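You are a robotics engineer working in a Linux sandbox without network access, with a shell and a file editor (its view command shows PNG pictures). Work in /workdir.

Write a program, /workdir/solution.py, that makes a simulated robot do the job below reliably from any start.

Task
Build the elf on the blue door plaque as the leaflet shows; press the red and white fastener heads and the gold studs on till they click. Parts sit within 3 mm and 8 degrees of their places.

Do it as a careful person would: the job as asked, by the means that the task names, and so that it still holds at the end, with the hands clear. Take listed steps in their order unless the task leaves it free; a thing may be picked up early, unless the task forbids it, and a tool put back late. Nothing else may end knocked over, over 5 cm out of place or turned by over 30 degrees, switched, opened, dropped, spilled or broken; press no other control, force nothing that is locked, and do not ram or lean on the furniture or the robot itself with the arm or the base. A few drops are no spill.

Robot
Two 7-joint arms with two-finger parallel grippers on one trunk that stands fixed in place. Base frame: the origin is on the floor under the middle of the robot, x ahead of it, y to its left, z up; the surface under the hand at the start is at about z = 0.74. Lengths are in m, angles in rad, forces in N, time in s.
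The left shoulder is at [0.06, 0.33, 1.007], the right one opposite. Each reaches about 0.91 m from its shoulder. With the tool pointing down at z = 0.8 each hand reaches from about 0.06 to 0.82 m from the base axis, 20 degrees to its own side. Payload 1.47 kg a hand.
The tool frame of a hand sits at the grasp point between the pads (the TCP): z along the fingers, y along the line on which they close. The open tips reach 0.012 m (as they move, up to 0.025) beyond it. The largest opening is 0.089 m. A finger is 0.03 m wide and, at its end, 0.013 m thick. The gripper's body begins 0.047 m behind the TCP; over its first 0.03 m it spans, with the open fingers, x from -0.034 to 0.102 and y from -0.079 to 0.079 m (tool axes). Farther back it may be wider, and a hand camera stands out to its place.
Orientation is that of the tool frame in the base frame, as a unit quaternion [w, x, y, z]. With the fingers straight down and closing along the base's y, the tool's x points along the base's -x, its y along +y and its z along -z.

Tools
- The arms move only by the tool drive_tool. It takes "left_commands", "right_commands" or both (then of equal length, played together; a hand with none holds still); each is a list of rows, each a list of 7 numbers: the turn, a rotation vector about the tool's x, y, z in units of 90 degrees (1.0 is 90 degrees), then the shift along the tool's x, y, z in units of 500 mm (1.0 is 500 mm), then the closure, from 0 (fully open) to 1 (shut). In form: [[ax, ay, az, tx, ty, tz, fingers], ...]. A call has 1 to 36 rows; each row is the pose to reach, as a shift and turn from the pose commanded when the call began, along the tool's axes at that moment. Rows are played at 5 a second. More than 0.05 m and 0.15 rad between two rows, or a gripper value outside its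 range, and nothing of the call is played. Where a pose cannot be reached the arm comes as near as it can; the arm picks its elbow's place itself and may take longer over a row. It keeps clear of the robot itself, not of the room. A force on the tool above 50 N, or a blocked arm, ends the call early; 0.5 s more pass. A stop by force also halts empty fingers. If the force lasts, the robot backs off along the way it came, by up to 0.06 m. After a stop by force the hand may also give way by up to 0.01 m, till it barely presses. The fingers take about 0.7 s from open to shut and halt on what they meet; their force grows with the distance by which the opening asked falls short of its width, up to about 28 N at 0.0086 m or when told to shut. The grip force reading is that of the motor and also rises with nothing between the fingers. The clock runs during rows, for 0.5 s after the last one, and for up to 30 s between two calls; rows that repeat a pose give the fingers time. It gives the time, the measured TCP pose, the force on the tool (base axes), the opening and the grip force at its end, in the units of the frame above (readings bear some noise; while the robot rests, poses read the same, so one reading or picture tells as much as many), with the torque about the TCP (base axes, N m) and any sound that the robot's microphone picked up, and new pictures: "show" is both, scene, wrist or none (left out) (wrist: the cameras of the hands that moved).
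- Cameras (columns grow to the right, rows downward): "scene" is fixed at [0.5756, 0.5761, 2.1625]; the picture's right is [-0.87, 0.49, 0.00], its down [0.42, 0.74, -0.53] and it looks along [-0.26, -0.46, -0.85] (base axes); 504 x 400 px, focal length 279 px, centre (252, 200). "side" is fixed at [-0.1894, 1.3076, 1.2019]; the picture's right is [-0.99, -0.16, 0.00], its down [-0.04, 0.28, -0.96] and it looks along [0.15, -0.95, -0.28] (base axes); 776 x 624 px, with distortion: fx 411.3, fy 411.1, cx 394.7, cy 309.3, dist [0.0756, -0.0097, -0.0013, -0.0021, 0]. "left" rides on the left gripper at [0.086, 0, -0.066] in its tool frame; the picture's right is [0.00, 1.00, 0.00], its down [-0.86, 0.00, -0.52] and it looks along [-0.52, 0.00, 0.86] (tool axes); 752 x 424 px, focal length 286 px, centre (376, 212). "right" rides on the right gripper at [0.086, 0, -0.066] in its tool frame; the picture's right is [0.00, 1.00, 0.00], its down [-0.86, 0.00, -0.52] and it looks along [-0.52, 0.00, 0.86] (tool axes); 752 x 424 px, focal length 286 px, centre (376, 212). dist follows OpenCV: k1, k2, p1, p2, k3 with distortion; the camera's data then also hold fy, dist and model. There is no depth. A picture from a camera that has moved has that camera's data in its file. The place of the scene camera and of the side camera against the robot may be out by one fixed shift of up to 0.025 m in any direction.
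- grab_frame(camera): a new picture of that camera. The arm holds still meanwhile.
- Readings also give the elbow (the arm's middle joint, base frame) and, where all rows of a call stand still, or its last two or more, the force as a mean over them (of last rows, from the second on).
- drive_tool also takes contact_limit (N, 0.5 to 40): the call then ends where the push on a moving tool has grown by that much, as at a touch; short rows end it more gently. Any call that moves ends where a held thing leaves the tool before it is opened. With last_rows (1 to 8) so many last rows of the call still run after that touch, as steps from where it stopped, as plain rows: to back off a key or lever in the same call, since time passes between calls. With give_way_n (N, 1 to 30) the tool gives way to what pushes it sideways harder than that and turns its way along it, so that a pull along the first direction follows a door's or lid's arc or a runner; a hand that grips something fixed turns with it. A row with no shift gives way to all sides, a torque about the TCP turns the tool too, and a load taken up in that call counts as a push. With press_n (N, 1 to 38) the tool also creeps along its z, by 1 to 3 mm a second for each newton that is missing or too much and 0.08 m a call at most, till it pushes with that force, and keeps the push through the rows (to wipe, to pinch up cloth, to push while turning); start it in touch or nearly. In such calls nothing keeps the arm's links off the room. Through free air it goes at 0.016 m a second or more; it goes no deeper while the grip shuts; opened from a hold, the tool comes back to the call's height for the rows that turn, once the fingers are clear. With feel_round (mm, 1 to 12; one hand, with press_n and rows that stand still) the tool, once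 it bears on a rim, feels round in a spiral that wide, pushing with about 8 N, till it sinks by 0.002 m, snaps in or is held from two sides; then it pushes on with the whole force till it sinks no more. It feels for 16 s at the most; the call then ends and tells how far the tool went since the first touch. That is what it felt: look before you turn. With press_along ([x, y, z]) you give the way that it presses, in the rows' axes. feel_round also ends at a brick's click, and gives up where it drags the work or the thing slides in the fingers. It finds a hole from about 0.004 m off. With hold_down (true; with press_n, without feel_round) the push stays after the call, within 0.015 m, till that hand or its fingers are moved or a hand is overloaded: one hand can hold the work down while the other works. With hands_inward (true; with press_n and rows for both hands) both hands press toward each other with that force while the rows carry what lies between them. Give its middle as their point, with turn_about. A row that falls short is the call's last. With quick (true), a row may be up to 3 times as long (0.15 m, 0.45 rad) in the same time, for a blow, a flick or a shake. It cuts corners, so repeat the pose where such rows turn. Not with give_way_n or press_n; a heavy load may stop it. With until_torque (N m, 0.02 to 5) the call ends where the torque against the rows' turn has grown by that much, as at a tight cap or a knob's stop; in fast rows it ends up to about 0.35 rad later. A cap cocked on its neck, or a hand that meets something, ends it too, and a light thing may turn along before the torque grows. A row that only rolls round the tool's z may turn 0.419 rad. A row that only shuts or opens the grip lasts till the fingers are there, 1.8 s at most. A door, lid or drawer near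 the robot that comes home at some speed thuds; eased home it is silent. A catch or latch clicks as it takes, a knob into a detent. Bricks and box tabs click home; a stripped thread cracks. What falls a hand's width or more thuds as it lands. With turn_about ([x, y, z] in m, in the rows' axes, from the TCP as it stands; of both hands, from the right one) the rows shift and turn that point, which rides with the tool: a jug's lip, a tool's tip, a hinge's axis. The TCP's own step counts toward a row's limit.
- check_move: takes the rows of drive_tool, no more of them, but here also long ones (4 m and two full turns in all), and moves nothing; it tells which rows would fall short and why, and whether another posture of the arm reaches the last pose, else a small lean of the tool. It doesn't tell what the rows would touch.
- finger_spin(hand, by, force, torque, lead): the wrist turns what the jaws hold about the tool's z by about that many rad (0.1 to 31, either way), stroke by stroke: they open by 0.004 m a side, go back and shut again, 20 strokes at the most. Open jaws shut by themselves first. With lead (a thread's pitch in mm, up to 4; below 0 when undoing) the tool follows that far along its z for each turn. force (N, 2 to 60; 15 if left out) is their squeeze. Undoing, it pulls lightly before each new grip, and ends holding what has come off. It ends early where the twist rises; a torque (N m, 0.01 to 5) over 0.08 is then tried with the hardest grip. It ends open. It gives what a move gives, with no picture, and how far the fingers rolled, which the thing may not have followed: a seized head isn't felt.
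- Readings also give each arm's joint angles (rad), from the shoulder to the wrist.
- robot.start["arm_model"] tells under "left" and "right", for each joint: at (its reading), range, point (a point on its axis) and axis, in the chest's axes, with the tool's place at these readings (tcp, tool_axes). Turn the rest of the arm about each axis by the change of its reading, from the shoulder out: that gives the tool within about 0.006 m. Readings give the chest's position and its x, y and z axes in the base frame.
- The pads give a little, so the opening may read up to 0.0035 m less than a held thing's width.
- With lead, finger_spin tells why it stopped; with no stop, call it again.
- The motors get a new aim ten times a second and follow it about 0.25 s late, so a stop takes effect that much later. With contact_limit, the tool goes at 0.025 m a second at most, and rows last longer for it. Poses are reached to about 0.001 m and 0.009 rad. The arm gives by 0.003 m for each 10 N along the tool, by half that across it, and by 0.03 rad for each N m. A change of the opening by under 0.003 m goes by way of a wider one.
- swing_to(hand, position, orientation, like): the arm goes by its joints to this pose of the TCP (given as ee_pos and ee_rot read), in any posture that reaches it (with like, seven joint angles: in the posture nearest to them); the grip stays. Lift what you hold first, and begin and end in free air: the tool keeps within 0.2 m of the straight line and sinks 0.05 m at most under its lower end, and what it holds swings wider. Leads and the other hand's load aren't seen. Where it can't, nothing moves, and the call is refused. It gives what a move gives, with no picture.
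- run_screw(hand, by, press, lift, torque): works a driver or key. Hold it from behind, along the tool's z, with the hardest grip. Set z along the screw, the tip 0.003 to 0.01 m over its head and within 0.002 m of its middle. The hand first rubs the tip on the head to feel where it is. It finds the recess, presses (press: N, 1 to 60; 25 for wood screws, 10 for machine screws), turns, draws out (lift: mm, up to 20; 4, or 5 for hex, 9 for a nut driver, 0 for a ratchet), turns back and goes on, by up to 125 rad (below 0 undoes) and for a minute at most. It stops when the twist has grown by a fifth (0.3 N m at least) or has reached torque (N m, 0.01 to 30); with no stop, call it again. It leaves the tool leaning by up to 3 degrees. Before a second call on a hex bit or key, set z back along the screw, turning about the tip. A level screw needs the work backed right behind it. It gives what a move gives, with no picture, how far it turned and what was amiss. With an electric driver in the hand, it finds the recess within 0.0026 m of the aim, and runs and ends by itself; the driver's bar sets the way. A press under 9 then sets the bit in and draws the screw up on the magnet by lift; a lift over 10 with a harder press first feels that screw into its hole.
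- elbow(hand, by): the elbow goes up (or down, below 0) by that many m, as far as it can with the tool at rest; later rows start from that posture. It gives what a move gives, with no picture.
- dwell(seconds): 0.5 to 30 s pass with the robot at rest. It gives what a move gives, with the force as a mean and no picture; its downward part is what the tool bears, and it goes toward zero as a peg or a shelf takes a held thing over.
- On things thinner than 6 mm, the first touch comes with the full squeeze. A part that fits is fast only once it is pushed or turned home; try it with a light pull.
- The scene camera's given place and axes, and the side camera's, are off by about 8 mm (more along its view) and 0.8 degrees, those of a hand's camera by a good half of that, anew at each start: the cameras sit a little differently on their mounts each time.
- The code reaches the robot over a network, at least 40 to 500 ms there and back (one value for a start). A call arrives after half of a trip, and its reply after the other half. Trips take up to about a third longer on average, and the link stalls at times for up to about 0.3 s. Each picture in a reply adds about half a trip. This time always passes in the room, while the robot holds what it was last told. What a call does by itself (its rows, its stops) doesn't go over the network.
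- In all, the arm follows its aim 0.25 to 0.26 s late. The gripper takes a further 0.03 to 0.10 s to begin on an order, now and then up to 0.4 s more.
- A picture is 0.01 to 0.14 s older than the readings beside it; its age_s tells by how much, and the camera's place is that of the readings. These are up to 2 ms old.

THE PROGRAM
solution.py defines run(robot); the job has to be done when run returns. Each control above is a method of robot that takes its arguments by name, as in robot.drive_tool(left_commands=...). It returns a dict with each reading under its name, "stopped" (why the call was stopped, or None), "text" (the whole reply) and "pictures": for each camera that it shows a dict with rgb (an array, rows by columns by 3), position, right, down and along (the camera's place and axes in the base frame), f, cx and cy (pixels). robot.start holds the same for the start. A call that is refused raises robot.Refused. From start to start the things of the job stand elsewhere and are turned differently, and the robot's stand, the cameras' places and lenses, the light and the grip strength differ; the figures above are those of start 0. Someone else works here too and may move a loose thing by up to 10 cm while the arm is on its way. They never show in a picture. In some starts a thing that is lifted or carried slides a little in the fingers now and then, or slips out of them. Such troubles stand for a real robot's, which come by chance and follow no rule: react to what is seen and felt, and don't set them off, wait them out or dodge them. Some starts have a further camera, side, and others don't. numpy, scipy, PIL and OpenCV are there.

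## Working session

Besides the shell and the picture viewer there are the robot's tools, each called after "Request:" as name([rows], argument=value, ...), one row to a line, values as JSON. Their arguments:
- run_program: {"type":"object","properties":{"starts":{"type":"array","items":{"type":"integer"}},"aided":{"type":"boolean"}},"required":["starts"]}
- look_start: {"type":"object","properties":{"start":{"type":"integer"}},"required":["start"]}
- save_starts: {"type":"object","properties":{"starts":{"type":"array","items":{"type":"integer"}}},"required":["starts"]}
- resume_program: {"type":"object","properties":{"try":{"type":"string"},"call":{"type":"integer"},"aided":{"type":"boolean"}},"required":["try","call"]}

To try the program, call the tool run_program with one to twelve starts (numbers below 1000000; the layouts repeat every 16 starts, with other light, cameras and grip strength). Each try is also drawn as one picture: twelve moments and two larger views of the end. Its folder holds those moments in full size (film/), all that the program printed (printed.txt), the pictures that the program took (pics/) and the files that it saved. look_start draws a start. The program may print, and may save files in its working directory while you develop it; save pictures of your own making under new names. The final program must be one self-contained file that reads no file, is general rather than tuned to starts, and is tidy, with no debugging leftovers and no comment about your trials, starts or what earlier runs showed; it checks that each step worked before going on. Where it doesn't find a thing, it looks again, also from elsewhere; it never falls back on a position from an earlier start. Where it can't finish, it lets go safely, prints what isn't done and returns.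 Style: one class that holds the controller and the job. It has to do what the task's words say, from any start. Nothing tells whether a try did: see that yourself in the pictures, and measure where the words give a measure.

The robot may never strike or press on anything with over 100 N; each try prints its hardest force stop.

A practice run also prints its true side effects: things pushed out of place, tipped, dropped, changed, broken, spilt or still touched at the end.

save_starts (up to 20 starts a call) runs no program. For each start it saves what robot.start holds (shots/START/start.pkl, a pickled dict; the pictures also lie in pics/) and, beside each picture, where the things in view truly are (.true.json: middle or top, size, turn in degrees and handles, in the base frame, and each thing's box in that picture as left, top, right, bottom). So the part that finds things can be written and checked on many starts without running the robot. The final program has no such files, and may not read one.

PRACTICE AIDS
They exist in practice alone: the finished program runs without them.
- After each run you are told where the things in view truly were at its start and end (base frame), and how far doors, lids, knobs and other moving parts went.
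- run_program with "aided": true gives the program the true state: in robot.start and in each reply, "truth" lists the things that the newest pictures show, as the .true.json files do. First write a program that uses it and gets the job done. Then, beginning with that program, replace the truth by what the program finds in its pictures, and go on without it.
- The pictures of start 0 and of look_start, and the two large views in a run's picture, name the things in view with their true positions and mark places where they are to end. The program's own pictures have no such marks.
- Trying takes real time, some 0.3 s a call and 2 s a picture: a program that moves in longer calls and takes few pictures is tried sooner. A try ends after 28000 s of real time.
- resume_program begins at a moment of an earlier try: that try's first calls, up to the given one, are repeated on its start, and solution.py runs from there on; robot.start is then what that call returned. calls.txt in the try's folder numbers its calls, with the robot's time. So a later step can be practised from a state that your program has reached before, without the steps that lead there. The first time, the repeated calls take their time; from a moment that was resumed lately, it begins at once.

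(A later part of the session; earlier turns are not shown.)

```bash
cd /workdir; cat src/45_job.py src/50_run.py
```

```text
    # ------------------------------------------------------------ keeping track of the things

    def open_seats(self):
        return [seat for seat in chain(*self.steps) if not seat.done]

    def seated(self):
        return [Record(shape=seat.shape, pose=self.plaque @ seat.pose) for seat in chain(*self.steps)
                if seat.done or seat.perched]

    def relief(self, without=None):
        things = self.seated() + [thing for thing in self.loose if thing is not without]
        return make_relief(self.grid, self.ground, self.plaque, self.leaflet, things)

    def survey(self):
        """Set up both hands' cameras and map the table."""
        views = [self.view_from(hand, self.robot.start["pictures"][hand]) for hand in SIDE if self.plaque is None]
        for hand in SIDE:
            self.raise_elbow(hand)
        self.plaque, views, turn = self.find_plaque(views), [], next(self.turns) / 2
        for hand in SIDE:
            views += self.calibrate(hand, turn)
            views += [self.look_at(hand, self.plaque[:3, 3] + (x, SIDE[hand] * y, 0), 0.28) for x, y in SURVEY_SPOTS]
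        self.last_place = self.plaque[:3, 3]
        self.leaflet = find_leaflet(views, self.plaque)
        self.grid = ground_grid(self.last_place + (0.09, 0, 0), (0.42, 0.72), MM)
        self.ground = np.full(self.grid.shape, TABLE_Z, np.float32)
        for board in find_boards(views, self.plaque):
            fill(self.ground, cells(self.grid, board), BOARD_Z)
        self.update(views, self.last_place + (0.03, 0, 0), TABLE_HALF)
        return True

    def update(self, views, middle, half):
        """Take what these pictures show for all that lies loose in a stretch of the table."""
        def within(thing):
            place = place_of(thing)
            return (abs(place - middle)[:2] < half).all() and any(sees(view, place) for view in views)

        plaque = refine_plaque(views[0], self.plaque)
        for seat in takewhile(lambda seat: not seat.shape.flat, self.open_seats()):
            if all(sees(view, apply(self.plaque, seat.pose[:3, 3]), 0.7) for view in views):
                seat.perched = cap_on_peg(views, seat.shape, plaque @ seat.pose)
        seated, others = self.seated(), [thing for thing in self.loose if thing.shape.flat and not within(thing)]
        parts = [fit for thing in self.loose if thing.shape.flat and within(thing) and (fit := confirm(views, thing))]
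        seats = [seat for seat in self.open_seats() if seat.shape.flat]
        parts += find_parts(views, lacking(seats, parts), middle, half, seated + others + parts)
        missing = lacking(seats, others + parts)
        parts += surest(find_strays(views[-2:], missing, middle, np.min(half), seated + others + parts), missing)
        caps = find_caps(views, middle, half + 0.012, others + parts, seated, self.plaque, self.leaflet)
        self.loose = [thing for thing in self.loose if not within(thing)
                      and (thing.shape.flat or all(distance(thing, cap) > 0.011 for cap in caps))] + parts + caps
        patch = ground_grid(self.grid.xy[cell_index(self.grid, middle)], half, MM)
        foam, shown = find_foam(views, patch, seated + others + parts + caps)
        index = cell_index(self.grid, patch.xy[shown])
        on_board = self.ground[index] > TABLE_Z + MM
        self.ground[index] = np.where(on_board, np.where(foam[shown], FOAM_Z, BOARD_Z), TABLE_Z)

    def note_miss(self, thing, tool=np.eye(4)):
        self.failures.append(Record(place=place_of(thing), tool=tool))

    def misses(self, thing):
        """How often the hands have failed to take a thing where it lies."""
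        return sum(same_spot(failure.place, thing) for failure in self.failures)

    def candidates(self, seats):
        """The loose things that could go on these seats; of each shape only the surest, as many as are needed."""
        things = sorted((thing for thing in self.loose if self.misses(thing) < 4),
                        key=lambda thing: 0.15 * self.misses(thing) - thing.score)
        return [thing for number, thing in enumerate(things)
                if count_of(thing.shape, things[:number]) < count_of(thing.shape, seats)]

    def look_round(self, place, turn=0.0):
        views = self.look_closely(nearer_hand(place), place, 0.24, turn)
        self.track_plaque(views)
        self.update(views, place, 0.13)

    def search(self, seats):
        """Look over the table, each time from other sides, till something for these seats turns up."""
        turn = next(self.turns)
        spots = [self.plaque[:3, 3] + (x, y, 0) for x in (-0.11, 0.11) for y in (-0.42, -0.21, 0, 0.21, 0.42)]
        for spot in [self.last_place] + sorted(spots, key=lambda spot: np.linalg.norm(spot - self.last_place)):
            self.look_round(spot, turn)
            if self.candidates(seats) or any(seat.perched for seat in seats):
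                return
        self.failures.clear()
        raise RuntimeError(f"no {seats[0].shape.name} is to be seen")

    def inspect(self, hand, thing):
        """Look closely at a loose thing and at what lies round it."""
        self.last_place = place_of(thing)
        turn, farther = ((0, 0), (0.9, 0.02), (-0.9, 0.04), (1.6, 0.06))[self.misses(thing) % 4]
        away = ((0.21 if thing.shape.knob else 0.16) + farther) if thing.shape.flat else 0.16
        views = self.look_closely(hand, self.last_place, away, turn)
        self.update(views, self.last_place, 0.1)
        near = [other for other in self.loose if other.shape is thing.shape and distance(other, thing) < 0.02]
        nearest = min(near, key=lambda other: distance(other, thing), default=thing)
        found = confirm(views, nearest, self.relief(nearest))
        self.loose = [other for other in self.loose if other is not nearest]
        if not found or any(covers(other, place_of(found)) for other in self.seated() if not other.shape.flat):
            self.note_miss(thing)
            raise RuntimeError(f"the {thing.shape.name} isn't where it was")
        found.views, found.score = views, max(found.score, nearest.score)
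        self.loose = [other for other in self.loose if distance(other, found) > 8 * MM] + [found]
        return found

    # ------------------------------------------------------------ handling one thing

    def load_of(self, hand):
        return self.load if self.load and self.load.hand == hand else None

    def check_load(self, hand):
        load = self.load_of(hand)
        if load and self.width(hand) < 0.5 * load.width:
            self.load, self.last_place = None, np.r_[self.tool(hand)[:2, 3], PLAQUE_Z]
            raise RuntimeError(f"the {load.shape.name} slipped out of the fingers")

    def tool_for(self, at):
        """The tool's pose that brings the load to this pose."""
        return at @ inv(self.load.pose)

    def reach_down(self, hand, thing, move):
        """Bring the open fingers down on both sides of a thing. Gives the thing's pose and the way back up."""
        self.park(OTHER[hand])
        self.travel(hand, raised(move.source @ move.grip, 0.055), move.width + 2 * FINGER_GAP)
        source = last_check(self.look(hand), thing, move.source)
        if source is None:
            raise RuntimeError(f"the {thing.shape.name} has moved")
        target = source @ move.grip
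        up = unit((0, 0, 1) - target[:3, 1] * target[2, 1])
        if self.ease(hand, moved(target, 0.012 * up), step=0.01, contact_limit=4, rest=0):
            self.ease(hand, target, step=2.5 * MM, contact_limit=3)
        if self.tool(hand)[2, 3] - target[2, 3] > min(move.overlap - 1.8 * MM, 2.5 * MM):
            raise RuntimeError(f"the fingers don't get down beside the {thing.shape.name}")
        return source, up

    def pick_up(self, thing, move):
        hand, shape = move.hand, thing.shape
        self.note_miss(thing, move.source @ move.grip)
        source, up = self.reach_down(hand, thing, move)
        # A light squeeze comes first, so that fingers which miss the thing's sides don't wedge themselves over it.
        for opening in (move.width - (5 if shape.flat else 3) * MM, 0):
            self.set_opening(hand, opening)
            if self.clicked() or not move.bounds[0] < self.width(hand) < move.bounds[1]:
                self.set_opening(hand, max(self.width(hand), move.width) + 2 * FINGER_GAP)
                raise RuntimeError(f"the fingers have no proper hold of the {shape.name}")
        held = inv(self.tool(hand)) @ source
        held[1, 3] = inv(move.grip)[1, 3]
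        self.load = Record(hand=hand, shape=shape, pose=held, width=self.width(hand), source=source)
        if not self.move(hand, moved(self.tool(hand), 0.012 * up), step=4 * MM, rest=0, contact_limit=10):
            self.check_load(hand)
            self.let_go()
            raise RuntimeError(f"the {shape.name} doesn't come up")
        self.loose = [other for other in self.loose if other is not thing]
        self.rise(hand)
        self.check_load(hand)
        self.failures = [failure for failure in self.failures if not same_spot(failure.place, thing)]

    def let_go(self):
        hand, self.load = self.load.hand, None
        self.set_opening(hand, self.width(hand) + 2 * FINGER_GAP)
        self.rise(hand)

    def lower(self, at):
        """Bring the load to this pose, or till it touches down."""
        hand = self.load.hand
        self.travel(hand, self.tool_for(at))
        if self.ease(hand, self.tool_for(raised(at, 8 * MM)), step=0.01, contact_limit=4, rest=0):
            self.ease(hand, self.tool_for(at), step=2.5 * MM, contact_limit=3)
        self.check_load(hand)

    def lay_down(self, at):
        """Lay the load down loose; gives it as a loose thing."""
        self.lower(at)
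        self.loose.append(Record(shape=self.load.shape, pose=self.tool(self.load.hand) @ self.load.pose, score=1.0))
        self.let_go()
        return self.loose[-1]

    def topple(self, at):
        """Stand a face-down part on its edge, let it fall over, and look where it has come to lie."""
        self.lower(at)
        hand, self.load, self.last_place = self.load.hand, None, np.r_[at[:2, 3], PLAQUE_Z]
        self.set_opening(hand, FULL_OPENING)
        self.move(hand, raised(self.tool(hand), 0.06), step=0.015)
        self.look_round(self.last_place)

    def line_up(self, place, offset):
        """Hold the load just over its pegs, as one picture shows it and the plaque. Gives the pose it has to reach."""
        hand = self.load.hand
        self.travel(hand, self.tool_for(self.plaque @ place.aim))
        view = self.look(hand)
        self.track_plaque([view])
        self.load.pose = inv(view.tool) @ measure_load(view, self.load)
        aim = moved(refine_plaque(view, self.plaque) @ place.aim, unit(view.tool[:3, :2].T * (1, 1, 0)).T @ offset)
        over = self.tool_for(raised(aim, max(place.seat.slides) + 2 * MM))
        self.ease(hand, clear_of_table(over, self.load), over, step=5 * MM, contact_limit=6)
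        return aim

    def height_over(self, aim):
        self.check_load(self.load.hand)
        return (self.tool(self.load.hand) @ self.load.pose)[2, 3] - aim[2, 3]

    def slide_down(self, aim, place):
        """Push a flat part down its pegs; where it catches on their tips, the next push gives way more softly."""
        hand = self.load.hand
        arrived = self.ease(hand, self.tool_for(raised(aim, place.lift)), step=2 * MM, contact_limit=6, give_way_n=2)
        for _ in range(2):
            if not arrived and (left := self.height_over(aim) - place.lift) > 1.5 * MM:
                arrived = self.ease(hand, raised(self.tool(hand), -left), step=MM, contact_limit=6, give_way_n=1)
        return self.height_over(aim) < min(max(place.seat.slides) - 3 * MM, 6.3 * MM)

    def press_on(self, aim):
        hand = self.load.hand
        for limit in (6, 12):
            deeper = raised(self.tool(hand), -self.height_over(aim) - limit * ARM_GIVE - MM)
            self.ease(hand, deeper, step=MM, contact_limit=limit, give_way_n=1)
            if self.clicked():
                return True
            if self.height_over(aim) > CAP_SOCKET - 2 * MM:
                break
        if self.height_over(aim) < 1.5 * MM:
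            # It may be fast all the same, and the hand would then lift the plaque by it.
            self.last_place = aim[:3, 3]
            self.let_go()
            raise RuntimeError("a cap went down its peg with no click")
        return False

    def press_home(self, seat):
        """Press on a cap that has fallen onto its peg. One that has clicked before bears the push at its seat."""
        seat.perched, at = False, self.plaque @ seat.pose
        hand, bearing = plan_press(self.relief(), at)
        self.last_place = at[:3, 3]
        self.park(OTHER[hand])
        self.travel(hand, raised(bearing, 0.02), 0)
        self.ease(hand, raised(bearing, 6 * MM), step=5 * MM, contact_limit=4)
        self.ease(hand, raised(bearing, -7 * MM), step=MM, contact_limit=10)
        seat.done = self.clicked() or abs(self.tool(hand)[2, 3] - bearing[2, 3]) < 2.3 * MM
        self.rise(hand)
        if not seat.done:
            raise RuntimeError(f"the {seat.name} doesn't press home")

    def put_on(self, place):
        """Bring the load down the pegs of its seat; a cap is pressed on till it clicks."""
        seat, load = place.seat, self.load
        for offset in np.array(OFFSETS) * MM:
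            aim = self.line_up(place, offset)
            if self.slide_down(aim, place) if seat.shape.flat else self.press_on(aim):
                seat.done, filled = True, Record(shape=seat.shape, pose=aim)
                self.loose = [thing for thing in self.loose if not covers(filled, place_of(thing))]
                return self.let_go()
            # The load has come down on a peg's tip, and that tells how high it sits in the hand.
            error = min((self.height_over(aim) - slide + 0.4 * MM for slide in seat.slides), key=abs)
            if 0.6 * MM < abs(error) < 4 * MM:
                load.pose = inv(self.tool(load.hand)) @ raised(self.tool(load.hand) @ load.pose, -error)
        raise RuntimeError(f"the {seat.name} doesn't go on")

    def plan(self, thing, seats, most=3):
        relief, own = self.relief(thing), [seat for seat in seats if seat.shape is thing.shape and not seat.perched]
        goals = toppling_places(relief, thing.shape) if thing.shape.face_down else seat_places(self.plaque, own)
        move = plan_move(relief, thing, goals, self.failures, most)
        if most and not thing.shape.flat and (move.cost == np.inf or self.misses(thing) % 3 == 2):
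            rescue = plan_rescue(relief, thing, self.failures)
            return rescue if rescue.cost < np.inf else move
        return move

    def fit_one(self, seats):
        """Bring the thing that is easiest to take onto one of these seats, with regrips where they are needed."""
        # What has fallen onto the plaque comes first, since it may be in the others' way.
        move, thing = min(((self.plan(thing, seats, 0), thing) for thing in self.candidates(seats)),
                          key=lambda option: min(option[0].cost, 9) + 3 * self.misses(option[1])
                          - 10 * on_plaque(self.plaque, place_of(option[1])))
        hand = move.hand if move.cost < np.inf else nearer_hand(place_of(thing))
        for _ in range(6):
            thing = self.inspect(hand, thing)
            move = self.plan(thing, seats)
            if move.cost == np.inf:
                self.note_miss(thing)
                raise RuntimeError(f"there is no way to take the {thing.shape.name} to its seat")
            self.pick_up(thing, move)
            if move.place.seat:
                return self.put_on(move.place)
            if thing.shape.face_down and slope_of(move.place.pose) > np.pi / 2:
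                return self.topple(move.place.pose)
            thing, hand = self.lay_down(move.place.pose), move.hand
        raise RuntimeError(f"the {thing.shape.name} doesn't come to lie as it should")

    def put_aside(self):
        """Lay the load on a free place or, if the arm doesn't get to one, on what is right under it."""
        load, relief = self.load, self.relief()
        places = [place for rest in rests_for(relief, load.shape, False) for place in rest.down]
        costs, which = hold_costs(relief, bundle([(inv(load.pose), load.width, 0, 0)]), places)
        side = list(SIDE).index(load.hand)
        try:
            self.lay_down(places[which[side, 0]].pose if costs[side, 0] < np.inf else load.source)
        finally:
            if self.load:
                tool = self.tool(load.hand)
                self.last_place = np.r_[tool[:2, 3], PLAQUE_Z]
                self.ease(load.hand, raised(tool, TABLE_Z - tool[2, 3]), step=5 * MM, contact_limit=3)
                self.let_go()

    def recover(self):
        """After trouble: lay down what is still held, or else get clear and look at the place anew."""
        if self.load:
            self.put_aside()
        else:
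            for hand in SIDE:
                self.rise(hand)
            self.look_round(self.last_place)

    # ------------------------------------------------------------ the job

    def check_seats(self, seats):
        """See whether the flat parts sit on these seats; those that don't, seen from two sides, count as open again."""
        doubted = [seat for seat in seats if seat.shape.flat]
        for turn in (0.0, 0.7):
            if not doubted:
                return
            middle = apply(self.plaque, np.mean([apply(seat.pose, seat.shape.middle) for seat in doubted], 0))
            views = self.look_closely(nearer_hand(middle), middle, 0.23, turn)
            self.track_plaque(views)
            plaque = refine_plaque(views[0], self.plaque)
            doubted = [seat for seat in doubted if not sits(views, seat.shape, plaque @ seat.pose)]
        for seat in doubted:
            print(f"The {seat.name} doesn't sit as it should.")
            seat.done = False
            self.loose.append(Record(shape=seat.shape, pose=plaque @ seat.pose, score=1.0))
        self.update(views, middle, 0.16)

    def advance(self, seats):
        """Fill one more of the seats of a step. Tells whether all are filled and have been found to be."""
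        waiting = [seat for seat in seats if not seat.done]
        if perched := [seat for seat in waiting if seat.perched]:
            self.press_home(perched[0])
        elif self.candidates(waiting):
            self.fit_one(waiting)
        elif waiting:
            self.search(waiting)
        if all(seat.done for seat in seats):
            self.check_seats(seats)
        return all(seat.done for seat in seats)

    def clear_hands(self):
        if self.load:
            self.put_aside()
        for hand in SIDE:
            self.park(hand)
        return True

    def persist(self, task, tries, *arguments):
        """Repeat a task till it tells of success, and recover from trouble in between. Tells whether it succeeded."""
        troubled = False
        for _ in range(tries):
            try:
                if troubled and self.grid:
                    self.recover()
                troubled = False
                if task(*arguments):
                    return True
            except (RuntimeError, self.robot.Refused) as trouble:
                print(f"Trouble: {trouble}.")
                troubled = True
        return False

    def build(self):
        if self.persist(self.survey, 3):
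            for seats in self.steps:
                if not self.persist(self.advance, 3 * len(seats) + 16, seats):
                    break
        if not self.persist(self.clear_hands, 3):
            print("The hands aren't clear.")
        missing = [seat.name for seat in self.open_seats()]
        print(f"Not done: {', '.join(missing)}." if missing else "The elf is built.")


def run(robot):
    ElfBuilder(robot).build()
```

```bash
cd /workdir; cat src/25_plan.py
```

```text
# ---------------------------------------------------------------- the leaflet's steps

def peg_tip(name, side):
    return np.array(PEGS[name]) * (side, 1, 1) * MM


def make_steps():
    """The seats on the plaque, grouped by the leaflet's steps.

    slides are how far a thing goes down its pegs; perched tells of a cap that has fallen onto its peg by itself.
    """
    drawings = {drawing.name: drawing for drawing in DRAWINGS}
    sides = ((1, "right"), (-1, "left"))

    def seat(name, shape, place, *slides):
        return Record(name=name, shape=shape, pose=place, slides=slides, done=False, perched=False)

    def link(kind, upper, lower, side, word):
        start, end = peg_tip(upper, side), peg_tip(lower, side)
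        place = flat_pose(*(start + end)[:2] / 2, THICK, np.arctan2(end[1] - start[1], end[0] - start[0]))
        return seat(f"{word} {kind}", drawings[kind], place, start[2])

    def cover(name, drawing, pegs, floor=THICK):
        return seat(name, drawing, flat_pose(*drawing.origin, floor + THICK, 0), *(peg[2] * MM - floor for peg in pegs))

    def cap(colour, peg, side, word):
        place = pose(None, peg_tip(peg, side) + (0, 0, CAP_HEIGHT / 2 - CAP_SOCKET))
        return seat(f"{CAPS[colour].name} at the {word} {peg}", CAPS[colour], place, CAP_SOCKET)

    capped = (("red", "shoulder"), ("red", "hip"), ("white", "elbow"), ("white", "knee"), ("gold", "ankle"))
    return [[link(*joints, *side) for joints in (("thigh", "hip", "knee"), ("sleeve", "shoulder", "elbow"))
             for side in sides],
            [cover("tunic", drawings["tunic"], (PEGS["shoulder"], PEGS["hip"]))],
            [cover(f"{word} {kind}", drawings[kind + (" (mirrored)" if side < 0 else "")], (PEGS[upper], PEGS[lower]))
             for kind, upper, lower in (("boot", "knee", "ankle"), ("hand", "elbow", "wrist")) for side, word in sides],
            [cap(*joint, *side) for joint in capped for side in sides],
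            [cover("head", drawings["head"], EYE_PEGS, HEAD_SPACER[2] * MM)]]


def make_fittings():
    """Points that cover the tops of the plaque's pegs and spacers."""
    tips = [peg_tip(name, side) for name in PEGS for side in (-1, 1)] + list(np.array(EYE_PEGS) * MM)
    middle, half, height = (np.array(value) * MM for value in HEAD_SPACER)
    return np.vstack([face(circle(tip[:2], PEG_RADIUS), tip[2]) for tip in tips] + [face(box(middle, half), height)]
                     + [face(circle(peg_tip(name, side)[:2], radius * MM), THICK)
                        for name, radius in SPACERS.items() for side in (-1, 1)])


FITTINGS = make_fittings()


# ---------------------------------------------------------------- grips

def bundle(grips):
    """Grips as arrays: the tool's pose, the width, how far the pads overlap the thing's side, and a cost."""
    tools, widths, overlaps, costs = map(np.array, zip(*grips))
    return Record(tools=tools, widths=widths, overlaps=overlaps, costs=costs)


def edge_grips(outline, top, depths, pivot):
    """Grips where the pads meet opposite edges of an outline squarely; those far from the pivot cost more."""
    outline, grips = along_outline(outline, 0.2 * MM), []
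    for yaw in np.arange(0, 360, 10) * DEG:
        # along points to the camera's side of the tool, across is the line on which the fingers close.
        along, across = -heading(yaw), heading(yaw + np.pi / 2)
        places = np.arange((outline @ along).min(), (outline @ along).max(), MM)
        slices = abs(outline @ along - places[:, None]) < 0.6 * MM
        high, low = (side * np.where(slices, side * outline @ across, -1).max(1) for side in (1, -1))
        slant = np.maximum(*(abs(np.gradient(cv2.blur(edge, (1, 3))[:, 0], MM)) for edge in (high, low)))
        square = (slant < 0.22) & (high - low < FULL_OPENING - 4 * FINGER_GAP) & (high - low > 8 * MM)
        for tilt, depth in product(np.array((-20, 0, 15, 30, 45, 55, 65)) * DEG, depths):
            turn, way = tool_turn(yaw, tilt), -1 if tilt < 0 else 1
            for corner in np.arange(places[0] - 0.03, places[-1] + 0.03, (6 if tilt == 0 else 1.5) * MM):
                # How far the part's top edge lies inside the pad's rim, with the pad's lowest corner at this place.
                from_end = depth * np.cos(tilt) - (places - corner) * np.sin(tilt)
                from_side = way * (depth * np.sin(tilt) + (places - corner) * np.cos(tilt))
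                inside = np.minimum(from_end, PAD_HALF - abs(from_side - PAD_HALF))
                if not (held := square & (inside > 1.7 * MM)).any():
                    continue
                far, near = high[inside > 0].max(), low[inside > 0].min()
                if not (held := held & (high - low > far - near - 0.4 * MM)).any():
                    continue
                tip = np.r_[corner * along + (far + near) / 2 * across, top - depth]
                tool = pose(turn, tip - turn @ (-way * PAD_HALF, 0, tip_depth(far - near)))
                costs = (abs(places - pivot @ along) / 0.03 + 3 * slant + 0.8 * np.clip(3.5 - inside / MM, 0, None)
                         + abs(from_side - PAD_HALF) / 0.05)
                grips.append((tool, far - near, depth, costs[held].min() + 0.8 * abs(tilt - 10 * DEG)))
    return grips


def part_grips(drawing):
    """Tool poses in a flat part's frame: on its knob, if it has one, and on its edges."""
    knob = drawing.knob
    if not knob:
        return edge_grips(drawing.outline, 0, (4.4 * MM, 3 * MM), np.zeros(2))
    return (edge_grips(knob.outline, knob.height, knob.height - np.array((3.5, 5)) * MM, drawing.middle)
            + [(*grip, cost + 3) for *grip, cost in edge_grips(drawing.outline, 0, (4.4 * MM,), drawing.middle)])


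def cap_grips():
    """Tool poses in a cap's frame where the pads hold its straight side, from any way, or else its two ends."""
    side = np.c_[np.zeros(14), np.zeros(14), np.linspace(-5.25, 1.25, 14) * MM]
    tip, grips = tip_depth(2 * CAP_RADIUS), []
    asides = np.array((-11, -9, -7, -4, 0, 4, 7, 9, 11)) * MM
    for tilt, aside, depth in product(np.arange(-180, 180, 10) * DEG, asides, np.arange(-1, 10) * MM):
        turn = tool_turn(0, tilt)
        tool = pose(turn, -turn @ (aside, 0, tip - depth))
        # The pads must reach past the cap's axis to both sides, or they would squeeze it out.
        points = apply(inv(tool), side + np.array([-2 * MM, 2 * MM])[:, None, None] * (1, 0, 0))
        overlap = 0.5 * MM * ((abs(points[..., 0]) < PAD_HALF) & (points[..., 2] < tip)).all(0).sum()
        if overlap >= 2.5 * MM:
            grips.append((tool, 2 * CAP_RADIUS, overlap, 0.4 * max(5.5 * MM - overlap, 0) / MM + abs(aside) / 0.05
                          + 0.4 * abs(np.sin(tilt - 5 * DEG))))
    for way, aside, depth in product((-1, 1), asides, np.array((3, 4.5, 6)) * MM):
        turn = np.array([(0, way, 0), (0, 0, way), (1, 0, 0)]).T
        tool = pose(turn, -turn @ (aside, 0, tip_depth(CAP_HEIGHT) - depth))
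        grips.append((tool, CAP_HEIGHT, depth + MM, 4 - 0.4 * depth / MM + abs(aside) / 0.02))
    return grips


def ball_grips():
    """Tool poses round a point where the pads hold a cap at that point whichever way it lies."""
    tip, grips = tip_depth(2 * CAP_RADIUS), []
    asides, depths = np.array((-13, -11, -8, 0, 8, 11, 13)) * MM, np.array((-3, -1.5, 0.5, 2, 4)) * MM
    for tilt, roll, aside, depth in product(np.arange(-30, 61, 10), (0, -15, 15), asides, depths):
        turn = tool_turn(0, tilt * DEG, roll * DEG)
        grips.append((pose(turn, -turn @ (aside, 0, tip - depth)), 2 * CAP_RADIUS + MM, max(depth, MM) + 2.5 * MM,
                      4 - min(depth, 3 * depth, PAD_HALF - abs(aside)) / MM + abs(roll) / 15))
    return grips


def press_poses():
    """Tool poses in a cap's frame where the ends of the shut fingers bear on its dome."""
    back = tip_depth(0) + CAP_HEIGHT / 2 + 0.5 * MM
    return [(pose(tool_turn(0, tilt * DEG)) @ pose(None, (aside * MM, 0, -back)), 0, 0, (abs(tilt) + abs(aside)) / 10)
            for tilt in range(-10, 41, 10) for aside in (-9, 0, 9)]


BALL = Record(flat=False, grips=bundle(ball_grips()))
PRESS = Record(flat=False, grips=bundle(press_poses()))


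def grips_of(shape):
    shape.grips = shape.grips or bundle(part_grips(shape) if shape.flat else cap_grips())
    return shape.grips


def alike(shape, at):
    """The poses in which a thing looks just as it does at this one."""
    count = 24 if not shape.flat else 2 if shape.symmetric else 1
    return [at @ flat_pose(0, 0, 0, 2 * np.pi * turn / count) for turn in range(count)]


# ---------------------------------------------------------------- room for the hand

# Points on a finger, as its x, its distance out from the pad and its distance back from the tip.
FINGER_CORNERS = np.array([(x, y, 0) for x in (-15, 15) for y in (1, 16.5)]) * MM
FINGER_SKIN = np.array([(x, y, 0) for x in range(-15, 16, 3) for y in (1, 5, 9, 13, 16.5)]
                       + [(x, y + 0.35 * back * (y > 9), back) for x in (-15, 15) for y in (2, 9, 16.5)
                          for back in (3, 7, 12, 18, 25, 32)]
                       + [(x, 16.5 + 0.35 * back, back) for x in (-9, -3, 3, 9) for back in (7, 14, 22)]) * MM
GRIPPER_SKIN = np.array([(x, y, z) for y in np.linspace(-79, 79, 9)
                         for x, z in ((-34, -47), (0, -47), (34, -47), (68, -47), (102, -47), (-34, -77))]
                        + [(118, y, -80) for y in (-25, 0, 25)]
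                        + [(*rim, z) for rim in circle((0, 0), 55, 8) for z in (-130, -200)]) * MM


def make_relief(grid, ground, plaque, leaflet, things):
    """How high the table and all on it stand, also widened by several margins."""
    ground = ground.copy()
    fill(ground, cells(grid, apply(plaque, box((0, 0), PLAQUE_HALF))), PLAQUE_Z)
    heights = np.maximum(ground, leaflet_height(leaflet, grid.xy), dtype=np.float32)
    points = np.vstack([apply(plaque, FITTINGS)] + [apply(thing.pose, thing.shape.top) for thing in things])
    np.maximum.at(heights, cell_index(grid, points), points[:, 2])
    return Record(grid=grid, ground=ground, plaque=plaque, taken=cv2.dilate(np.uint8(heights > ground), disc(6)) > 0,
                  widened=[cv2.dilate(heights, kernel) for kernel in (disc(1), disc(2), disc(4), np.ones((25, 25)))])


def finger_points(tools, widths, skin):
    local = np.stack(np.broadcast_arrays(skin[:, 0], widths[:, None] / 2 + skin[:, 1],
                                         tip_depth(widths)[:, None] - skin[:, 2]), -1)
    return np.concatenate([local, local * (1, -1, 1)], 1) @ tools[:, :3, :3].transpose(0, 2, 1) + tools[:, None, :3, 3]


def crowding(relief, tools, widths, skin):
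    """How tight it is for the hand at these poses: 0 with room all round, infinite where it would collide."""
    points = finger_points(tools, widths, skin)
    index = cell_index(relief.grid, points)
    close, near, wide = ((heights[index] - points[..., 2]).max(1) / MM for heights in relief.widened[:3])
    cost = np.where(close > 0.8, np.inf, 2 * np.clip(close + 0.7, 0, None) + 2.5 * (near > 0.8) + 0.7 * (wide > 0.8))
    if skin is FINGER_SKIN:
        points = GRIPPER_SKIN @ tools[:, :3, :3].transpose(0, 2, 1) + tools[:, None, :3, 3]
        body = (relief.widened[3][cell_index(relief.grid, points)] - points[..., 2]).max(1) / MM
        cost += np.where(body > -4, np.inf, np.clip(body + 12, 0, None) / 8)
    return cost


def hold_costs(relief, grips, places):
    """For each hand and grip, the cost of holding a thing at the best of these places, and that place's number."""
    best, which = np.full((2, len(grips.tools)), np.inf), np.zeros((2, len(grips.tools)), int)
    for number, place in enumerate(places):
        tools = place.pose @ grips.tools
        index = np.flatnonzero((tools[:, 2, 2] < -0.4) & (abs(tools[:, 2, 1]) < 0.55))
        for skin in (FINGER_CORNERS, FINGER_SKIN):
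            cost = crowding(relief, tools[index], grips.widths[index], skin)
            index, cost = index[cost < np.inf], cost[cost < np.inf]
        if place.seat:
            # The camera tells the place of the thing in the hand less well the flatter it looks at it.
            cost += 0.4 / unit(tools[index, :3, :3] @ (FINGER_TIPS - CAMERA_PLACE))[:, 2] ** 2 - 0.4
            # A part that is held far from its holes turns in the fingers when the pegs rub.
            cost += ((grips.tools[index, :2, :3] @ FINGER_TIPS + grips.tools[index, :2, 3]) ** 2).sum(1) / 0.035 ** 2
        loads = np.array([strain(hand, tools[index]) for hand in SIDE])
        cost = np.where(loads < 1, cost + 2 * loads ** 2 + place.cost, np.inf)
        which[:, index] = np.where(cost < best[:, index], number, which[:, index])
        best[:, index] = np.minimum(cost, best[:, index])
    return best, which


# ---------------------------------------------------------------- planning a move

REGRIP_COST = 3.0


def seat_places(plaque, seats):
    """Where a thing may be let go on these seats: a flat part may also be left to slide the last bit by itself."""
    return [Record(pose=raised(plaque @ at, lift * MM), cost=0.35 * lift * seat.shape.flat, seat=seat, aim=at,
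                   lift=lift * MM)
            for seat in seats for at in alike(seat.shape, seat.pose)
            for lift in ((0.5, 2.5, 5) if seat.shape.flat else (-0.3,))]


def free_places(relief, shape):
    """Some poses, well apart, in which a thing could be laid down on the plaque or next to it."""
    spots = ground_grid(relief.plaque[:3, 3], (0.13, 0.26), 0.015).xy.reshape(-1, 2)
    footprint = shape.top[::7, :2] - shape.middle if shape.flat else face(circle((0, 0), 0.024), 0)[::7, :2]
    places = []
    for yaw in np.arange(0, 180 if shape.flat and shape.symmetric else 360, 30) * DEG:
        turn = flat_pose(0, 0, 0, yaw)
        index = cell_index(relief.grid, spots[:, None] + apply(turn, footprint)[:, :2])
        levels = relief.ground[index]
        costs = np.ptp(levels, axis=1) / (4 * MM if shape.flat else 0.1 * MM) + (levels.max(1) < PLAQUE_Z - MM) * 3.0
        costs = np.where(relief.taken[index].any(1) | (costs > (4 if shape.flat else 1)), np.inf, costs)
        for _ in range(5):
            number = np.argmin(costs + np.linalg.norm(spots - (0.55, 0), axis=1))
            if costs[number] < np.inf:
                at = moved(turn @ pose(None, (*-shape.middle, 0)), (*spots[number], levels[number].max()))
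                places.append(Record(pose=at, cost=costs[number]))
                costs[np.linalg.norm(spots - spots[number], axis=1) < 0.07] = np.inf
    return places


def toppling_places(relief, back):
    """Poses in which a face-down part stands on its edge, past upright, and falls face up onto a free place."""
    places = []
    for place, way in product(free_places(relief, back.front)[::2], heading(np.arange(0, 360, 40) * DEG)):
        lying = place.pose @ nudge((0, 0, 0, 0, np.pi, 0))
        foot = min(apply(lying, back.outline), key=lambda point: point[:2] @ way)
        for lean, drop, cost in ((60, 2, 0), (70, 2, 0.8), (60, 14, 1.2), (70, 14, 2)):
            at = nudge((*foot, *lean * DEG * way[::-1] * (1, -1), 0)) @ moved(lying, -foot)
            places.append(Record(pose=raised(at, drop * MM), cost=0.3 * place.cost + cost, seat=None))
    return places


def rests_for(relief, shape, flips):
    """Ways to lay a thing down for a new grip: each has the poses to let go in and those to take it up from."""
    def laid(place, slope, drop, cost):
        at = place.pose @ cap_pose((0, 0, 0), 0, slope * DEG)
        at = raised(at, place.pose[2, 3] - underside(shape, at) + drop * MM)
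        return [Record(pose=at @ flat_pose(0, 0, 0, spin), cost=place.cost + cost, seat=None)
                for spin in ((0, np.pi) if not shape.flat or shape.symmetric else (0,))]

    rests = []
    for place in free_places(relief, shape):
        # A cap that is let go at a slant falls onto its base, or onto its side.
        standing = [(0, 0.3, 0)] + [(0, 2.0, 1)] * shape.flat + [(15, 0.5, 0.5), (15, 2.5, 1.2)] * flips
        lying = [(90, 0.5, 0), (105, 0.5, 0.3), (105, 2.5, 1.0)]
        for ways in [standing] + [lying] * flips:
            rests.append(Record(down=[way for values in ways for way in laid(place, *values)],
                                up=laid(place, ways[0][0], 0, 0)))
    return rests


def plan_move(relief, thing, goals, failures, most=3):
    """The hand, grip and place for the next move of a thing toward one of the goals, with up to so many regrips."""
    grips = grips_of(thing.shape)
    sources = [Record(pose=at, cost=0.0, seat=None) for at in alike(thing.shape, thing.pose)]
    first, source = hold_costs(relief, grips, sources)
    tools = np.array([place.pose for place in sources])[source] @ grips.tools
    for failure in failures:
        first += 3 * ((np.linalg.norm(tools[..., :3, 3] - failure.tool[:3, 3], axis=-1) < 0.02)
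                      & (abs(tools[..., :3, 1] @ failure.tool[:3, 1]) > 0.9))
    onward, which = hold_costs(relief, grips, goals)
    places = list(goals)
    if most and (first + grips.costs + onward).min() > REGRIP_COST + 2 and first.min() < np.inf:
        rests = rests_for(relief, thing.shape, not thing.shape.flat and bool(slope_of(thing.pose) > np.pi / 4))
        for rest in rests:
            rest.take, rest.lay = hold_costs(relief, grips, rest.up)[0], hold_costs(relief, grips, rest.down)
            rest.number = len(places)
            places += rest.down
        for _ in range(most):
            for rest, value in [(rest, (rest.take + grips.costs + onward).min()) for rest in rests]:
                cost = rest.lay[0] + REGRIP_COST + value
                which, onward = np.where(cost < onward, rest.number + rest.lay[1], which), np.minimum(cost, onward)
    costs = first + grips.costs + onward
    hand, grip = np.unravel_index(costs.argmin(), costs.shape)
    width = grips.widths[grip]
    bounds = (width - 3.5 * MM, width + 3.5 * MM) if thing.shape.flat else (width - 1.4 * MM, 2 * CAP_RADIUS + 1.4 * MM)
    return Record(cost=costs.min(), hand=list(SIDE)[hand], grip=grips.tools[grip], overlap=grips.overlaps[grip],
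                  width=width, bounds=bounds, source=sources[source[hand, grip]].pose, place=places[which[hand, grip]])


def plan_rescue(relief, cap, failures):
    """A move that lifts a cap out of a tight spot with no heed of its axis and lays it down in the open."""
    goals = [Record(pose=raised(place.pose, CAP_RADIUS), cost=place.cost, seat=None)
             for place in free_places(relief, cap.shape)]
    move = plan_move(relief, Record(shape=BALL, pose=pose(None, place_of(cap))), goals, failures, 0)
    turn = inv(move.source) @ cap.pose
    move.grip, move.source, move.place.pose = inv(turn) @ move.grip, cap.pose, move.place.pose @ turn
    move.bounds = (9 * MM, 2 * CAP_RADIUS + 3.5 * MM)
    return move


def plan_press(relief, seat):
    """The hand and the tool's pose to bear on the cap on this seat, with room to go deeper should there be none."""
    places = [Record(pose=raised(at, -3 * MM), cost=0.0, seat=None) for at in alike(PRESS, seat)]
    costs, which = hold_costs(relief, PRESS.grips, places)
    if costs.min() == np.inf:
        raise RuntimeError("there is no room to press on the cap")
    hand, number = np.unravel_index((costs + PRESS.grips.costs).argmin(), costs.shape)
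    return list(SIDE)[hand], raised(places[which[hand, number]].pose, 3 * MM) @ PRESS.grips.tools[number]
```

```bash
cd /workdir; cat src/40_controller.py; cat exp/dbg.py; cat exp/e_drop.py exp/m_flat.py
```

```text
# ---------------------------------------------------------------- the robot and its job

class ElfBuilder:
    """Drives both arms and builds the elf. A step that goes wrong raises RuntimeError and is then tried anew."""

    def __init__(self, robot):
        self.robot = robot
        self.reply = robot.start
        self.opening = {hand: FULL_OPENING for hand in SIDE}
        self.mount = {hand: np.eye(4) for hand in SIDE}
        self.shift = {hand: np.zeros(3) for hand in SIDE}
        self.gain = {hand: np.ones(3, np.float32) for hand in SIDE}
        self.parked = set()
        self.plaque = self.leaflet = self.grid = self.ground = None
        self.steps = make_steps()
        self.loose = []
        self.load = None
        self.failures = []
        self.last_place = None
        self.turns = cycle((0.0, 0.8, -0.8))

    # ------------------------------------------------------------ moving

    def tool(self, hand):
        """The tool's measured pose, in the frame of the left arm's readings."""
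        w, x, y, z = self.reply[hand + "_ee_rot"]
        return pose(Rotation.from_quat((x, y, z, w)).as_matrix(), self.reply[hand + "_ee_pos"] + self.shift[hand])

    def width(self, hand):
        return self.reply[hand + "_gripper_width"]

    def clicked(self):
        return "snap" in self.reply["text"]

    def drive(self, hand, poses, opening=None, **options):
        """Play these poses as rows. Tells whether the arm went all the way."""
        if opening is not None:
            self.opening[hand] = opening
        closure = float(np.clip(1 - self.opening[hand] / FULL_OPENING, 0, 1))
        start = self.tool(hand)
        for first in range(0, len(poses), 20):
            batch = poses[first:first + 20]
            rows = [row_for(start, target, closure) for target in batch]
            self.reply = self.robot.drive_tool(**{hand + "_commands": rows}, **options)
            if self.reply["stopped"] or "out of reach" in self.reply["text"]:
                return False
            start = batch[-1]
        return True

    def move(self, hand, *targets, opening=None, step=0.045, rest=1, **options):
        poses = path(hand, (self.tool(hand),) + targets, step)
        return self.drive(hand, poses + poses[-1:] * rest, opening, **options)

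    def ease(self, hand, *targets, step, **options):
        """A short move under force control, which also lands closer to its aim than a plain one."""
        return self.move(hand, *targets, step=step, **{"give_way_n": 15, **options})

    def set_opening(self, hand, opening):
        self.drive(hand, [self.tool(hand)] * 2, opening)

    def joints(self, hand):
        return np.array(self.reply[hand + "_joint angles"])

    def at_ease(self, hand):
        return ((EASY_JOINTS[0] < self.joints(hand)) & (self.joints(hand) < EASY_JOINTS[1])).all()

    def swing(self, hand, tool):
        """Swing to this pose in the posture with the elbow up, from which no joint's end is near; False if it can't."""
        arm, joints = arm_shape(hand, tool), self.joints(hand)
        like = np.array([-SIDE[hand] * arm.bearing, 0.2, 0, joints[3], 0, abs(arm.bend), SIDE[hand] * arm.twist])
        x, y, z, w = Rotation.from_matrix(tool[:3, :3]).as_quat()
        try:
            self.reply = self.robot.swing_to(hand=hand, position=(tool[:3, 3] - self.shift[hand]).tolist(),
                                             orientation=[w, x, y, z], like=like.tolist())
        except self.robot.Refused:
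            return False
        return True

    def raise_elbow(self, hand):
        """Change to the posture with the elbow up, in place if that can be done, or else at the parking place."""
        tool = self.tool(hand)
        self.move(hand, raised(tool, max(SWING_Z - tool[2, 3], 0)))
        if not self.swing(hand, self.tool(hand)):
            # A flipped wrist swings back in little room only while the tool points outward.
            pointing = parking(hand, 25 * DEG)
            self.head_for(hand, pointing)
            self.swing(hand, pointing @ pose(None, (0.07, 0, 0.07)))

    def rise(self, hand):
        """Go straight up till the hand and its load are clear of all that lies on the table."""
        tool = self.tool(hand)
        clear = clear_of_table(tool, self.load_of(hand))
        if clear[2, 3] - tool[2, 3] > 2 * MM:
            self.move(hand, clear, step=0.015, rest=0)

    def head_for(self, hand, target, opening=None):
        """Set off through free air for a pose. Tells whether the arm got there."""
        self.check_load(hand)
        poses = route(hand, self.tool(hand), target, self.load_of(hand), self.leaflet)
        arrived = self.drive(hand, poses + poses[-1:] * 2, opening)
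        self.check_load(hand)
        if self.reply["stopped"]:
            raise RuntimeError(f"the {hand} arm was stopped on its way")
        return arrived

    def travel(self, hand, target, opening=None):
        """Go through free air to a pose, or to just above it if it is too low to be reached that way."""
        self.parked.discard(hand)
        self.rise(hand)
        for attempt in range(4):
            if self.head_for(hand, target, opening) and (attempt or self.at_ease(hand)):
                return
            self.raise_elbow(hand)
        raise RuntimeError(f"the {hand} arm doesn't get to its place")

    def park(self, hand):
        if hand not in self.parked:
            self.travel(hand, parking(hand))
            self.parked.add(hand)

    # ------------------------------------------------------------ looking

    def view_from(self, hand, picture):
        axes = Rotation.from_matrix(np.stack([picture[name] for name in ("right", "down", "along")], 1)).as_matrix()
        given = pose(axes, picture["position"] + self.shift[hand])
        view = Record(hand=hand, rgb=picture["rgb"] * self.gain[hand], f=picture["f"], given=given,
                      centre=np.array([picture["cx"], picture["cy"]]) - 0.5, camera=given @ self.mount[hand],
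                      tool=self.tool(hand), opening=self.width(hand))
        view.free = free_mask(view)
        return view

    def look(self, hand):
        return self.view_from(hand, self.robot.grab_frame(camera=hand)["pictures"][hand])

    def look_from(self, hand, tool):
        self.park(OTHER[hand])
        self.travel(hand, tool, FULL_OPENING)
        return self.look(hand)

    def look_at(self, hand, target, distance, turn=0.0, tilt=CAMERA_SLANT):
        return self.look_from(hand, camera_pose(hand, target, distance, turn, tilt))

    def look_closely(self, hand, target, distance, turn=0.0):
        """Two pictures of a spot, from left and right of it."""
        tool = camera_pose(hand, target, distance, turn, 18 * DEG, 6 * DEG)
        return [self.look_from(hand, moved(tool, side * 0.05 * tool[:3, 1])) for side in (-1, 1)]

    def find_plaque(self, views):
        """The plaque's pose, from these pictures or else from new ones."""
        fresh = (self.look_at(hand, np.array([x, y, PLAQUE_Z]), 0.32) for x, y in PLAQUE_SEARCH for hand in SIDE)
        for view in chain(views, fresh):
            seen = plaque_from_flakes(view)
            if seen:
                return lying_flat(seen.pose)
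        raise RuntimeError("the plaque isn't to be seen")

    def track_plaque(self, views):
        """Follow the plaque if these pictures show that it has been shifted."""
        for view in views:
            if seen := plaque_from_flakes(view, self.plaque) or plaque_from_flakes(view):
                corners, found = box((0, 0), PLAQUE_HALF), lying_flat(seen.pose)
                away = np.linalg.norm(apply(found, seen.points.mean(0)) - view.camera[:3, 3])
                if abs(apply(found, corners) - apply(self.plaque, corners)).max() > 4 * MM * max(away / 0.24, 1) ** 2:
                    self.plaque = found
                return

    def calibrate(self, hand, turn):
        """Find on the plaque how the hand's camera sits on its mount and renders colours, and the arm's offset."""
        views = [self.look_at(hand, self.plaque[:3, 3], distance, turn + more, tilt * DEG)
                 for distance, more, tilt in CALIBRATION_VIEWS]
        self.mount[hand], plaque = find_mount(views)
        if hand == "left":
            self.plaque = plaque
        shift = self.plaque[:3, 3] - plaque[:3, 3]
        if np.linalg.norm(shift) > 6 * MM:
            raise RuntimeError("the hands' cameras don't see the plaque in the same place")
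        spots = apply(plaque, circle((0, -0.005), 0.012, 8))
        gain = np.float32(PLAQUE_BLUE / np.median([sample(view.rgb, project(view, spots)) for view in views], (0, 1)))
        self.shift[hand] += shift
        self.gain[hand] *= gain
        for view in views:
            view.rgb, view.camera = view.rgb * gain, moved(view.camera, shift)
        return views
import pickle, time, traceback
np.set_printoptions(precision=1,suppress=True,linewidth=200)
K6=np.array([1e3,1e3,1e3,57.3,57.3,57.3])
def extra(r): return [l for l in r['text'].split('\n') if l and not l.startswith(('t:','left_','right_','chest','truth','right joints','left joints','stops so far'))]
B=[None]; LIMIT=[2200]
LOG=open('log.txt','w'); _print=print
def log(*a): _print('[%d|%.0f]'%(len(B[0].shots),B[0].reply['t']),*a,flush=True,file=LOG)
def print(*a): log('>>>',*a); str(a[0]).startswith('Trouble') or _print(str(a[0])[:80])
def light(t): return Record(name=t.shape.name,pose=t.pose,score=t.score)
def wrapf(name,after):
    f=globals()[name]
    def g(*a,**k):
        r=f(*a,**k); after(r,*a,**k); return r
    globals()[name]=g
def note(**k): B[0].notes.append(dict(n=len(B[0].shots),**k))
def d6(a,b): return as_six(inv(a)@b)*K6
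def _lc(r,view,thing,at):
    now=refit([view],thing.shape,at,4*MM,.3*MM,.01,.1); note(what='last',name=thing.shape.name,pose=at,fit=r)
    log(' last %.2f'%now.score,(now.pose-at)[:3,3]*1e3,None if r is None else (r-at)[:3,3]*1e3)
wrapf('last_check',_lc)
def _ml(r,view,load):
    e=view.tool@load.pose; note(what='load',name=load.shape.name,pose=e,fit=r); m=(*load.shape.middle,0,1); log(' load %.2f'%refit([view],load.shape,r,1e-5,1e-5,1e-4,1e-4).score,(inv(view.tool)@(r-e)@m)[:3]*1e3,d6(e,r)[3:])
wrapf('measure_load',_ml)
wrapf('refine_plaque',lambda r,v,g: log(' plaque',None if r is g else d6(g,r)[[0,1,2,5]]))
def _sits(r,views,shape,seat):
    f=refit(views,shape,seat,4*MM,4*MM,.1,.1); note(what='sits',name=shape.name,pose=seat,fit=f.pose); log(' sits',shape.name,bool(r),'%.2f'%f.score,d6(seat,f.pose))
wrapf('sits',_sits)
def _lo(f,views,thing,relief): note(what='cap',name=thing.shape.name,pose=thing.pose,fit=f.pose); log(' cap',thing.shape.kind,'%.2f'%f.score,place_of(f)*1e3,'%.0f'%(slope_of(f.pose)/DEG),[cap_colour(cap_tones(v,place_of(f))) for v in views])
wrapf('locate_cap',_lo)
class X(ElfBuilder):
    def __init__(s,r): super().__init__(r); s.shots=[]; s.notes=[]; s.tag=''; B[0]=s
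    def look(s,h):
        r=s.robot.grab_frame(camera=h); v=s.view_from(h,r['pictures'][h]); w=Record(**vars(v)); w.tag=s.tag; w.gain=s.gain[h].copy(); w.shift=s.shift[h].copy(); w.rgb=None; w.free=None; w.truth=r.get('truth'); w.t=s.reply['t']; s.shots.append(w); return v
    def save(s): pickle.dump(s.shots,open('shots.pkl','wb')); pickle.dump(dict(mount=s.mount,shift=s.shift,gain=s.gain,plaque=s.plaque,leaflet=s.leaflet,notes=s.notes,ground=None if s.ground is None else np.uint8(np.round((s.ground-TABLE_Z)*1e3)),corner=s.grid and s.grid.corner),open('state.pkl','wb'))
    def say(s,h,tag='',T=None):
        e='' if T is None else 'err %s'%((s.tool(h)[:3,3]-T[:3,3])*1e3)
        log(tag,e,'w %.1f'%(s.width(h)*1e3),(s.reply['stopped'] or '')[:(17 if 'contact' in (s.reply['stopped'] or '') else 200)],[l[:150] for l in extra(s.reply) if l!=s.reply['stopped']][:3] or '')
    def drive(s,h,poses,opening=None,**o):
        r=super().drive(h,poses,opening,**o)
        if not r or extra(s.reply) or 'give_way_n' in o and o['give_way_n']<10: s.say(h,'  drive %s'%list(o.values()),poses[-1])
        return r
    def head_for(s,h,T,o=None):
        j=s.joints(h); a=s.tool(h); r=super().head_for(h,T,o); k=s.joints(h)
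        if j[5]*k[5]<0: log('FLIP',h,j,k,a[:3,3]*1e3,tool_angles(a)/DEG,T[:3,3]*1e3,tool_angles(T)/DEG)
        return r
    def swing(s,h,T): j=s.joints(h); r=super().swing(h,T); log('SWING',h,j,s.joints(h) if r else 'REFUSED',s.tool(h)[:3,3]*1e3); return r
    def survey(s):
        super().survey(); log('survey',as_six(s.plaque)*K6,' '.join('%s%.2f'%(t.shape.name[:3],t.score) for t in s.loose)); note(what='survey',loose=[light(t) for t in s.loose]); return True
    def inspect(s,h,t):
        s.tag='inspect'; r=super().inspect(h,t)
        if t.shape.flat: log('inspect',t.shape.name,'%.2f'%r.score,place_of(r)*1e3,'slope %.0f'%(slope_of(r.pose)/DEG)); note(what='part',name=t.shape.name,pose=t.pose,fit=r.pose)
        return r
    def plan(s,t,seats,most=3):
        t0=time.time(); m=super().plan(t,seats,most)
        if most and m.cost==np.inf: note(what='inf',thing=light(t),loose=[light(x) for x in s.loose if x is not t],seated=[x.name for x in chain(*s.steps) if x.done],plaque=s.plaque)
        if most: log('PLAN',t.shape.name,m.hand,'%.1f'%m.cost,'w %.1f ov %.1f'%(m.width*1e3,m.overlap*1e3),tool_angles(m.source@m.grip)/DEG,'->',m.place.seat.name.split(' at the ')[-1] if m.place.seat else 'rest %s %.0f'%(m.place.pose[:3,3]*1e3,slope_of(m.place.pose)/DEG),tool_angles(m.place.pose@m.grip)/DEG,'lift %.1f'%(m.place.lift*1e3) if m.place.seat and t.shape.flat else '')
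        return m
    def pick_up(s,t,m): s.tag='pick'; super().pick_up(t,m); log(' held w %.1f'%(s.width(m.hand)*1e3),(s.load.pose-inv(m.grip))[:3,3]*1e3)
    def reach_down(s,h,t,m):
        r=super().reach_down(h,t,m); s.err=as_six(inv(r[0]@m.grip)@s.tool(h))*K6; s.dz=(s.tool(h)-r[0]@m.grip)[2,3]*1e3; s.st=bool(s.reply['stopped']); return r
    def set_opening(s,h,o):
        t=s.reply['t']; super().set_opening(h,o)
        if s.tag=='pick' and not s.load: log('  squeeze %.1f -> %.1f F %.0f dt %.1f dz %.1f'%(o*1e3,s.width(h)*1e3,s.reply[h+'_gripper_force'],s.reply['t']-t,s.dz),s.err[:2],'touch'*s.st,np.array(s.reply[h+'_force']))
    def put_on(s,p): s.tag='hover'; super().put_on(p)
    def track_plaque(s,v):
        p=s.plaque; super().track_plaque(v)
        if p is not s.plaque: log('PLAQUE MOVED',d6(p,s.plaque))
    def look_round(s,p,turn=0.): s.tag='round'; super().look_round(p,turn); log('round',p*1e3,' '.join('%s%.2f'%(t.shape.name[:3],t.score) for t in s.loose if t.shape.flat or t.score>.7)); note(what='round',loose=[light(t) for t in s.loose])
    def press_home(s,seat):
        s.tag='press'; seat.perched=False; T=plan_press(s.relief(),s.plaque@seat.pose); e=s.rise
        def r(h):
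            if h==T[0] and s.tool(h)[2,3]<T[1][2,3]+8e-3: log('PRESSED',seat.name,s.clicked(),(s.tool(h)-T[1])[:3,3]*1e3,tool_angles(T[1])/DEG)
            e(h)
        s.rise=r
        try: super().press_home(seat)
        finally: del s.rise
    def advance(s,x):
        if s.reply['t']>LIMIT[0]: log('TIME CAP'); raise SystemExit
        return super().advance(x)
    def check_seats(s,x): s.tag='check'; super().check_seats(x)
def run(robot):
    b=X(robot)
    try: b.build()
    except SystemExit: _print('time cap')
    finally: b.save(); log('cpu %.0f'%time.process_time())
class Y(X):
    def put_on(s,P):
        sh=s.load.shape; h=s.load.hand; r=s.rng; pf,pc,most=MODE
        if s.tried.count(sh.kind)<most*count_kind(s,sh) and r.random()<(pf if sh.flat and (sh.kind!='head' or not pc) else .7 if sh.flat else pc):
            s.tried.append(sh.kind); a,b=s.tool(h),s.tool_for(s.plaque@P.aim)
            T=moved(b,(a-b)[:3,3]*(0 if r.random()<.4 else r.random()**2))
            if not sh.flat and r.random()<.6:
                T=moved(b,apply(s.plaque,r.uniform(-1,1,2)*(.11,.12)-(0,.03))-(s.plaque@P.aim)[:3,3])
                if strain(h,clear_of_table(T,s.load))>.9: T=b
            if sh.flat and not sh.knob and r.random()<.35:
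                y,t,_=tool_angles(a); Q=[pose(tool_turn(y+d,-50*DEG if t>10*DEG else 80*DEG),T[:3,3]) for d in np.arange(0,6.2,.3)]
                Q=np.array([clear_of_table(q,s.load) for q in Q]); k=strain(h,Q)
                if k.min()<.8: T=Q[k.argmin()]
            s.travel(h,T); at=s.tool(h)@s.load.pose
            log('DROP',sh.name,at[:3,3]*1e3,'%.0f'%(slope_of(at)/DEG)); note(what='drop',name=sh.name,pose=at,plaque=s.plaque,seated=[x.name for x in chain(*s.steps) if x.done]); s.set_opening(h,s.width(h)+.02); s.set_opening(h,0)
            s.check_load(h)
        super().put_on(P)
    def search(s,seats):
        s.vain+=1
        if s.vain>2:
            log('GIVE UP',[x.name for x in seats]); s.vain=0
            if seats[0].shape.flat: raise SystemExit
            for x in seats: x.done=True
            raise RuntimeError('skipped')
        super().search(seats)
    def let_go(s):
        if s.tag=='hover': s.vain=0
        super().let_go()
    def persist(s,task,tries,*a):
        if a and not a[0][0].shape.flat and not MODE[1]: return True
        return super().persist(task,tries+(30*(not a[0][0].shape.flat)+6 if a else 0),*a)
def count_kind(s,sh): return sum(x.shape.kind==sh.kind for x in chain(*s.steps))
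def run(robot):
    b=Y(robot); b.tried=[]; b.vain=0; b.rng=np.random.default_rng(int(abs(robot.start['left_ee_pos'][0])*1e4))
    try: b.build()
    except SystemExit: _print('gave up')
    finally: b.save(); log('cpu %.0f'%time.process_time())
MODE=(.55,0,1); LIMIT[0]=1500
```

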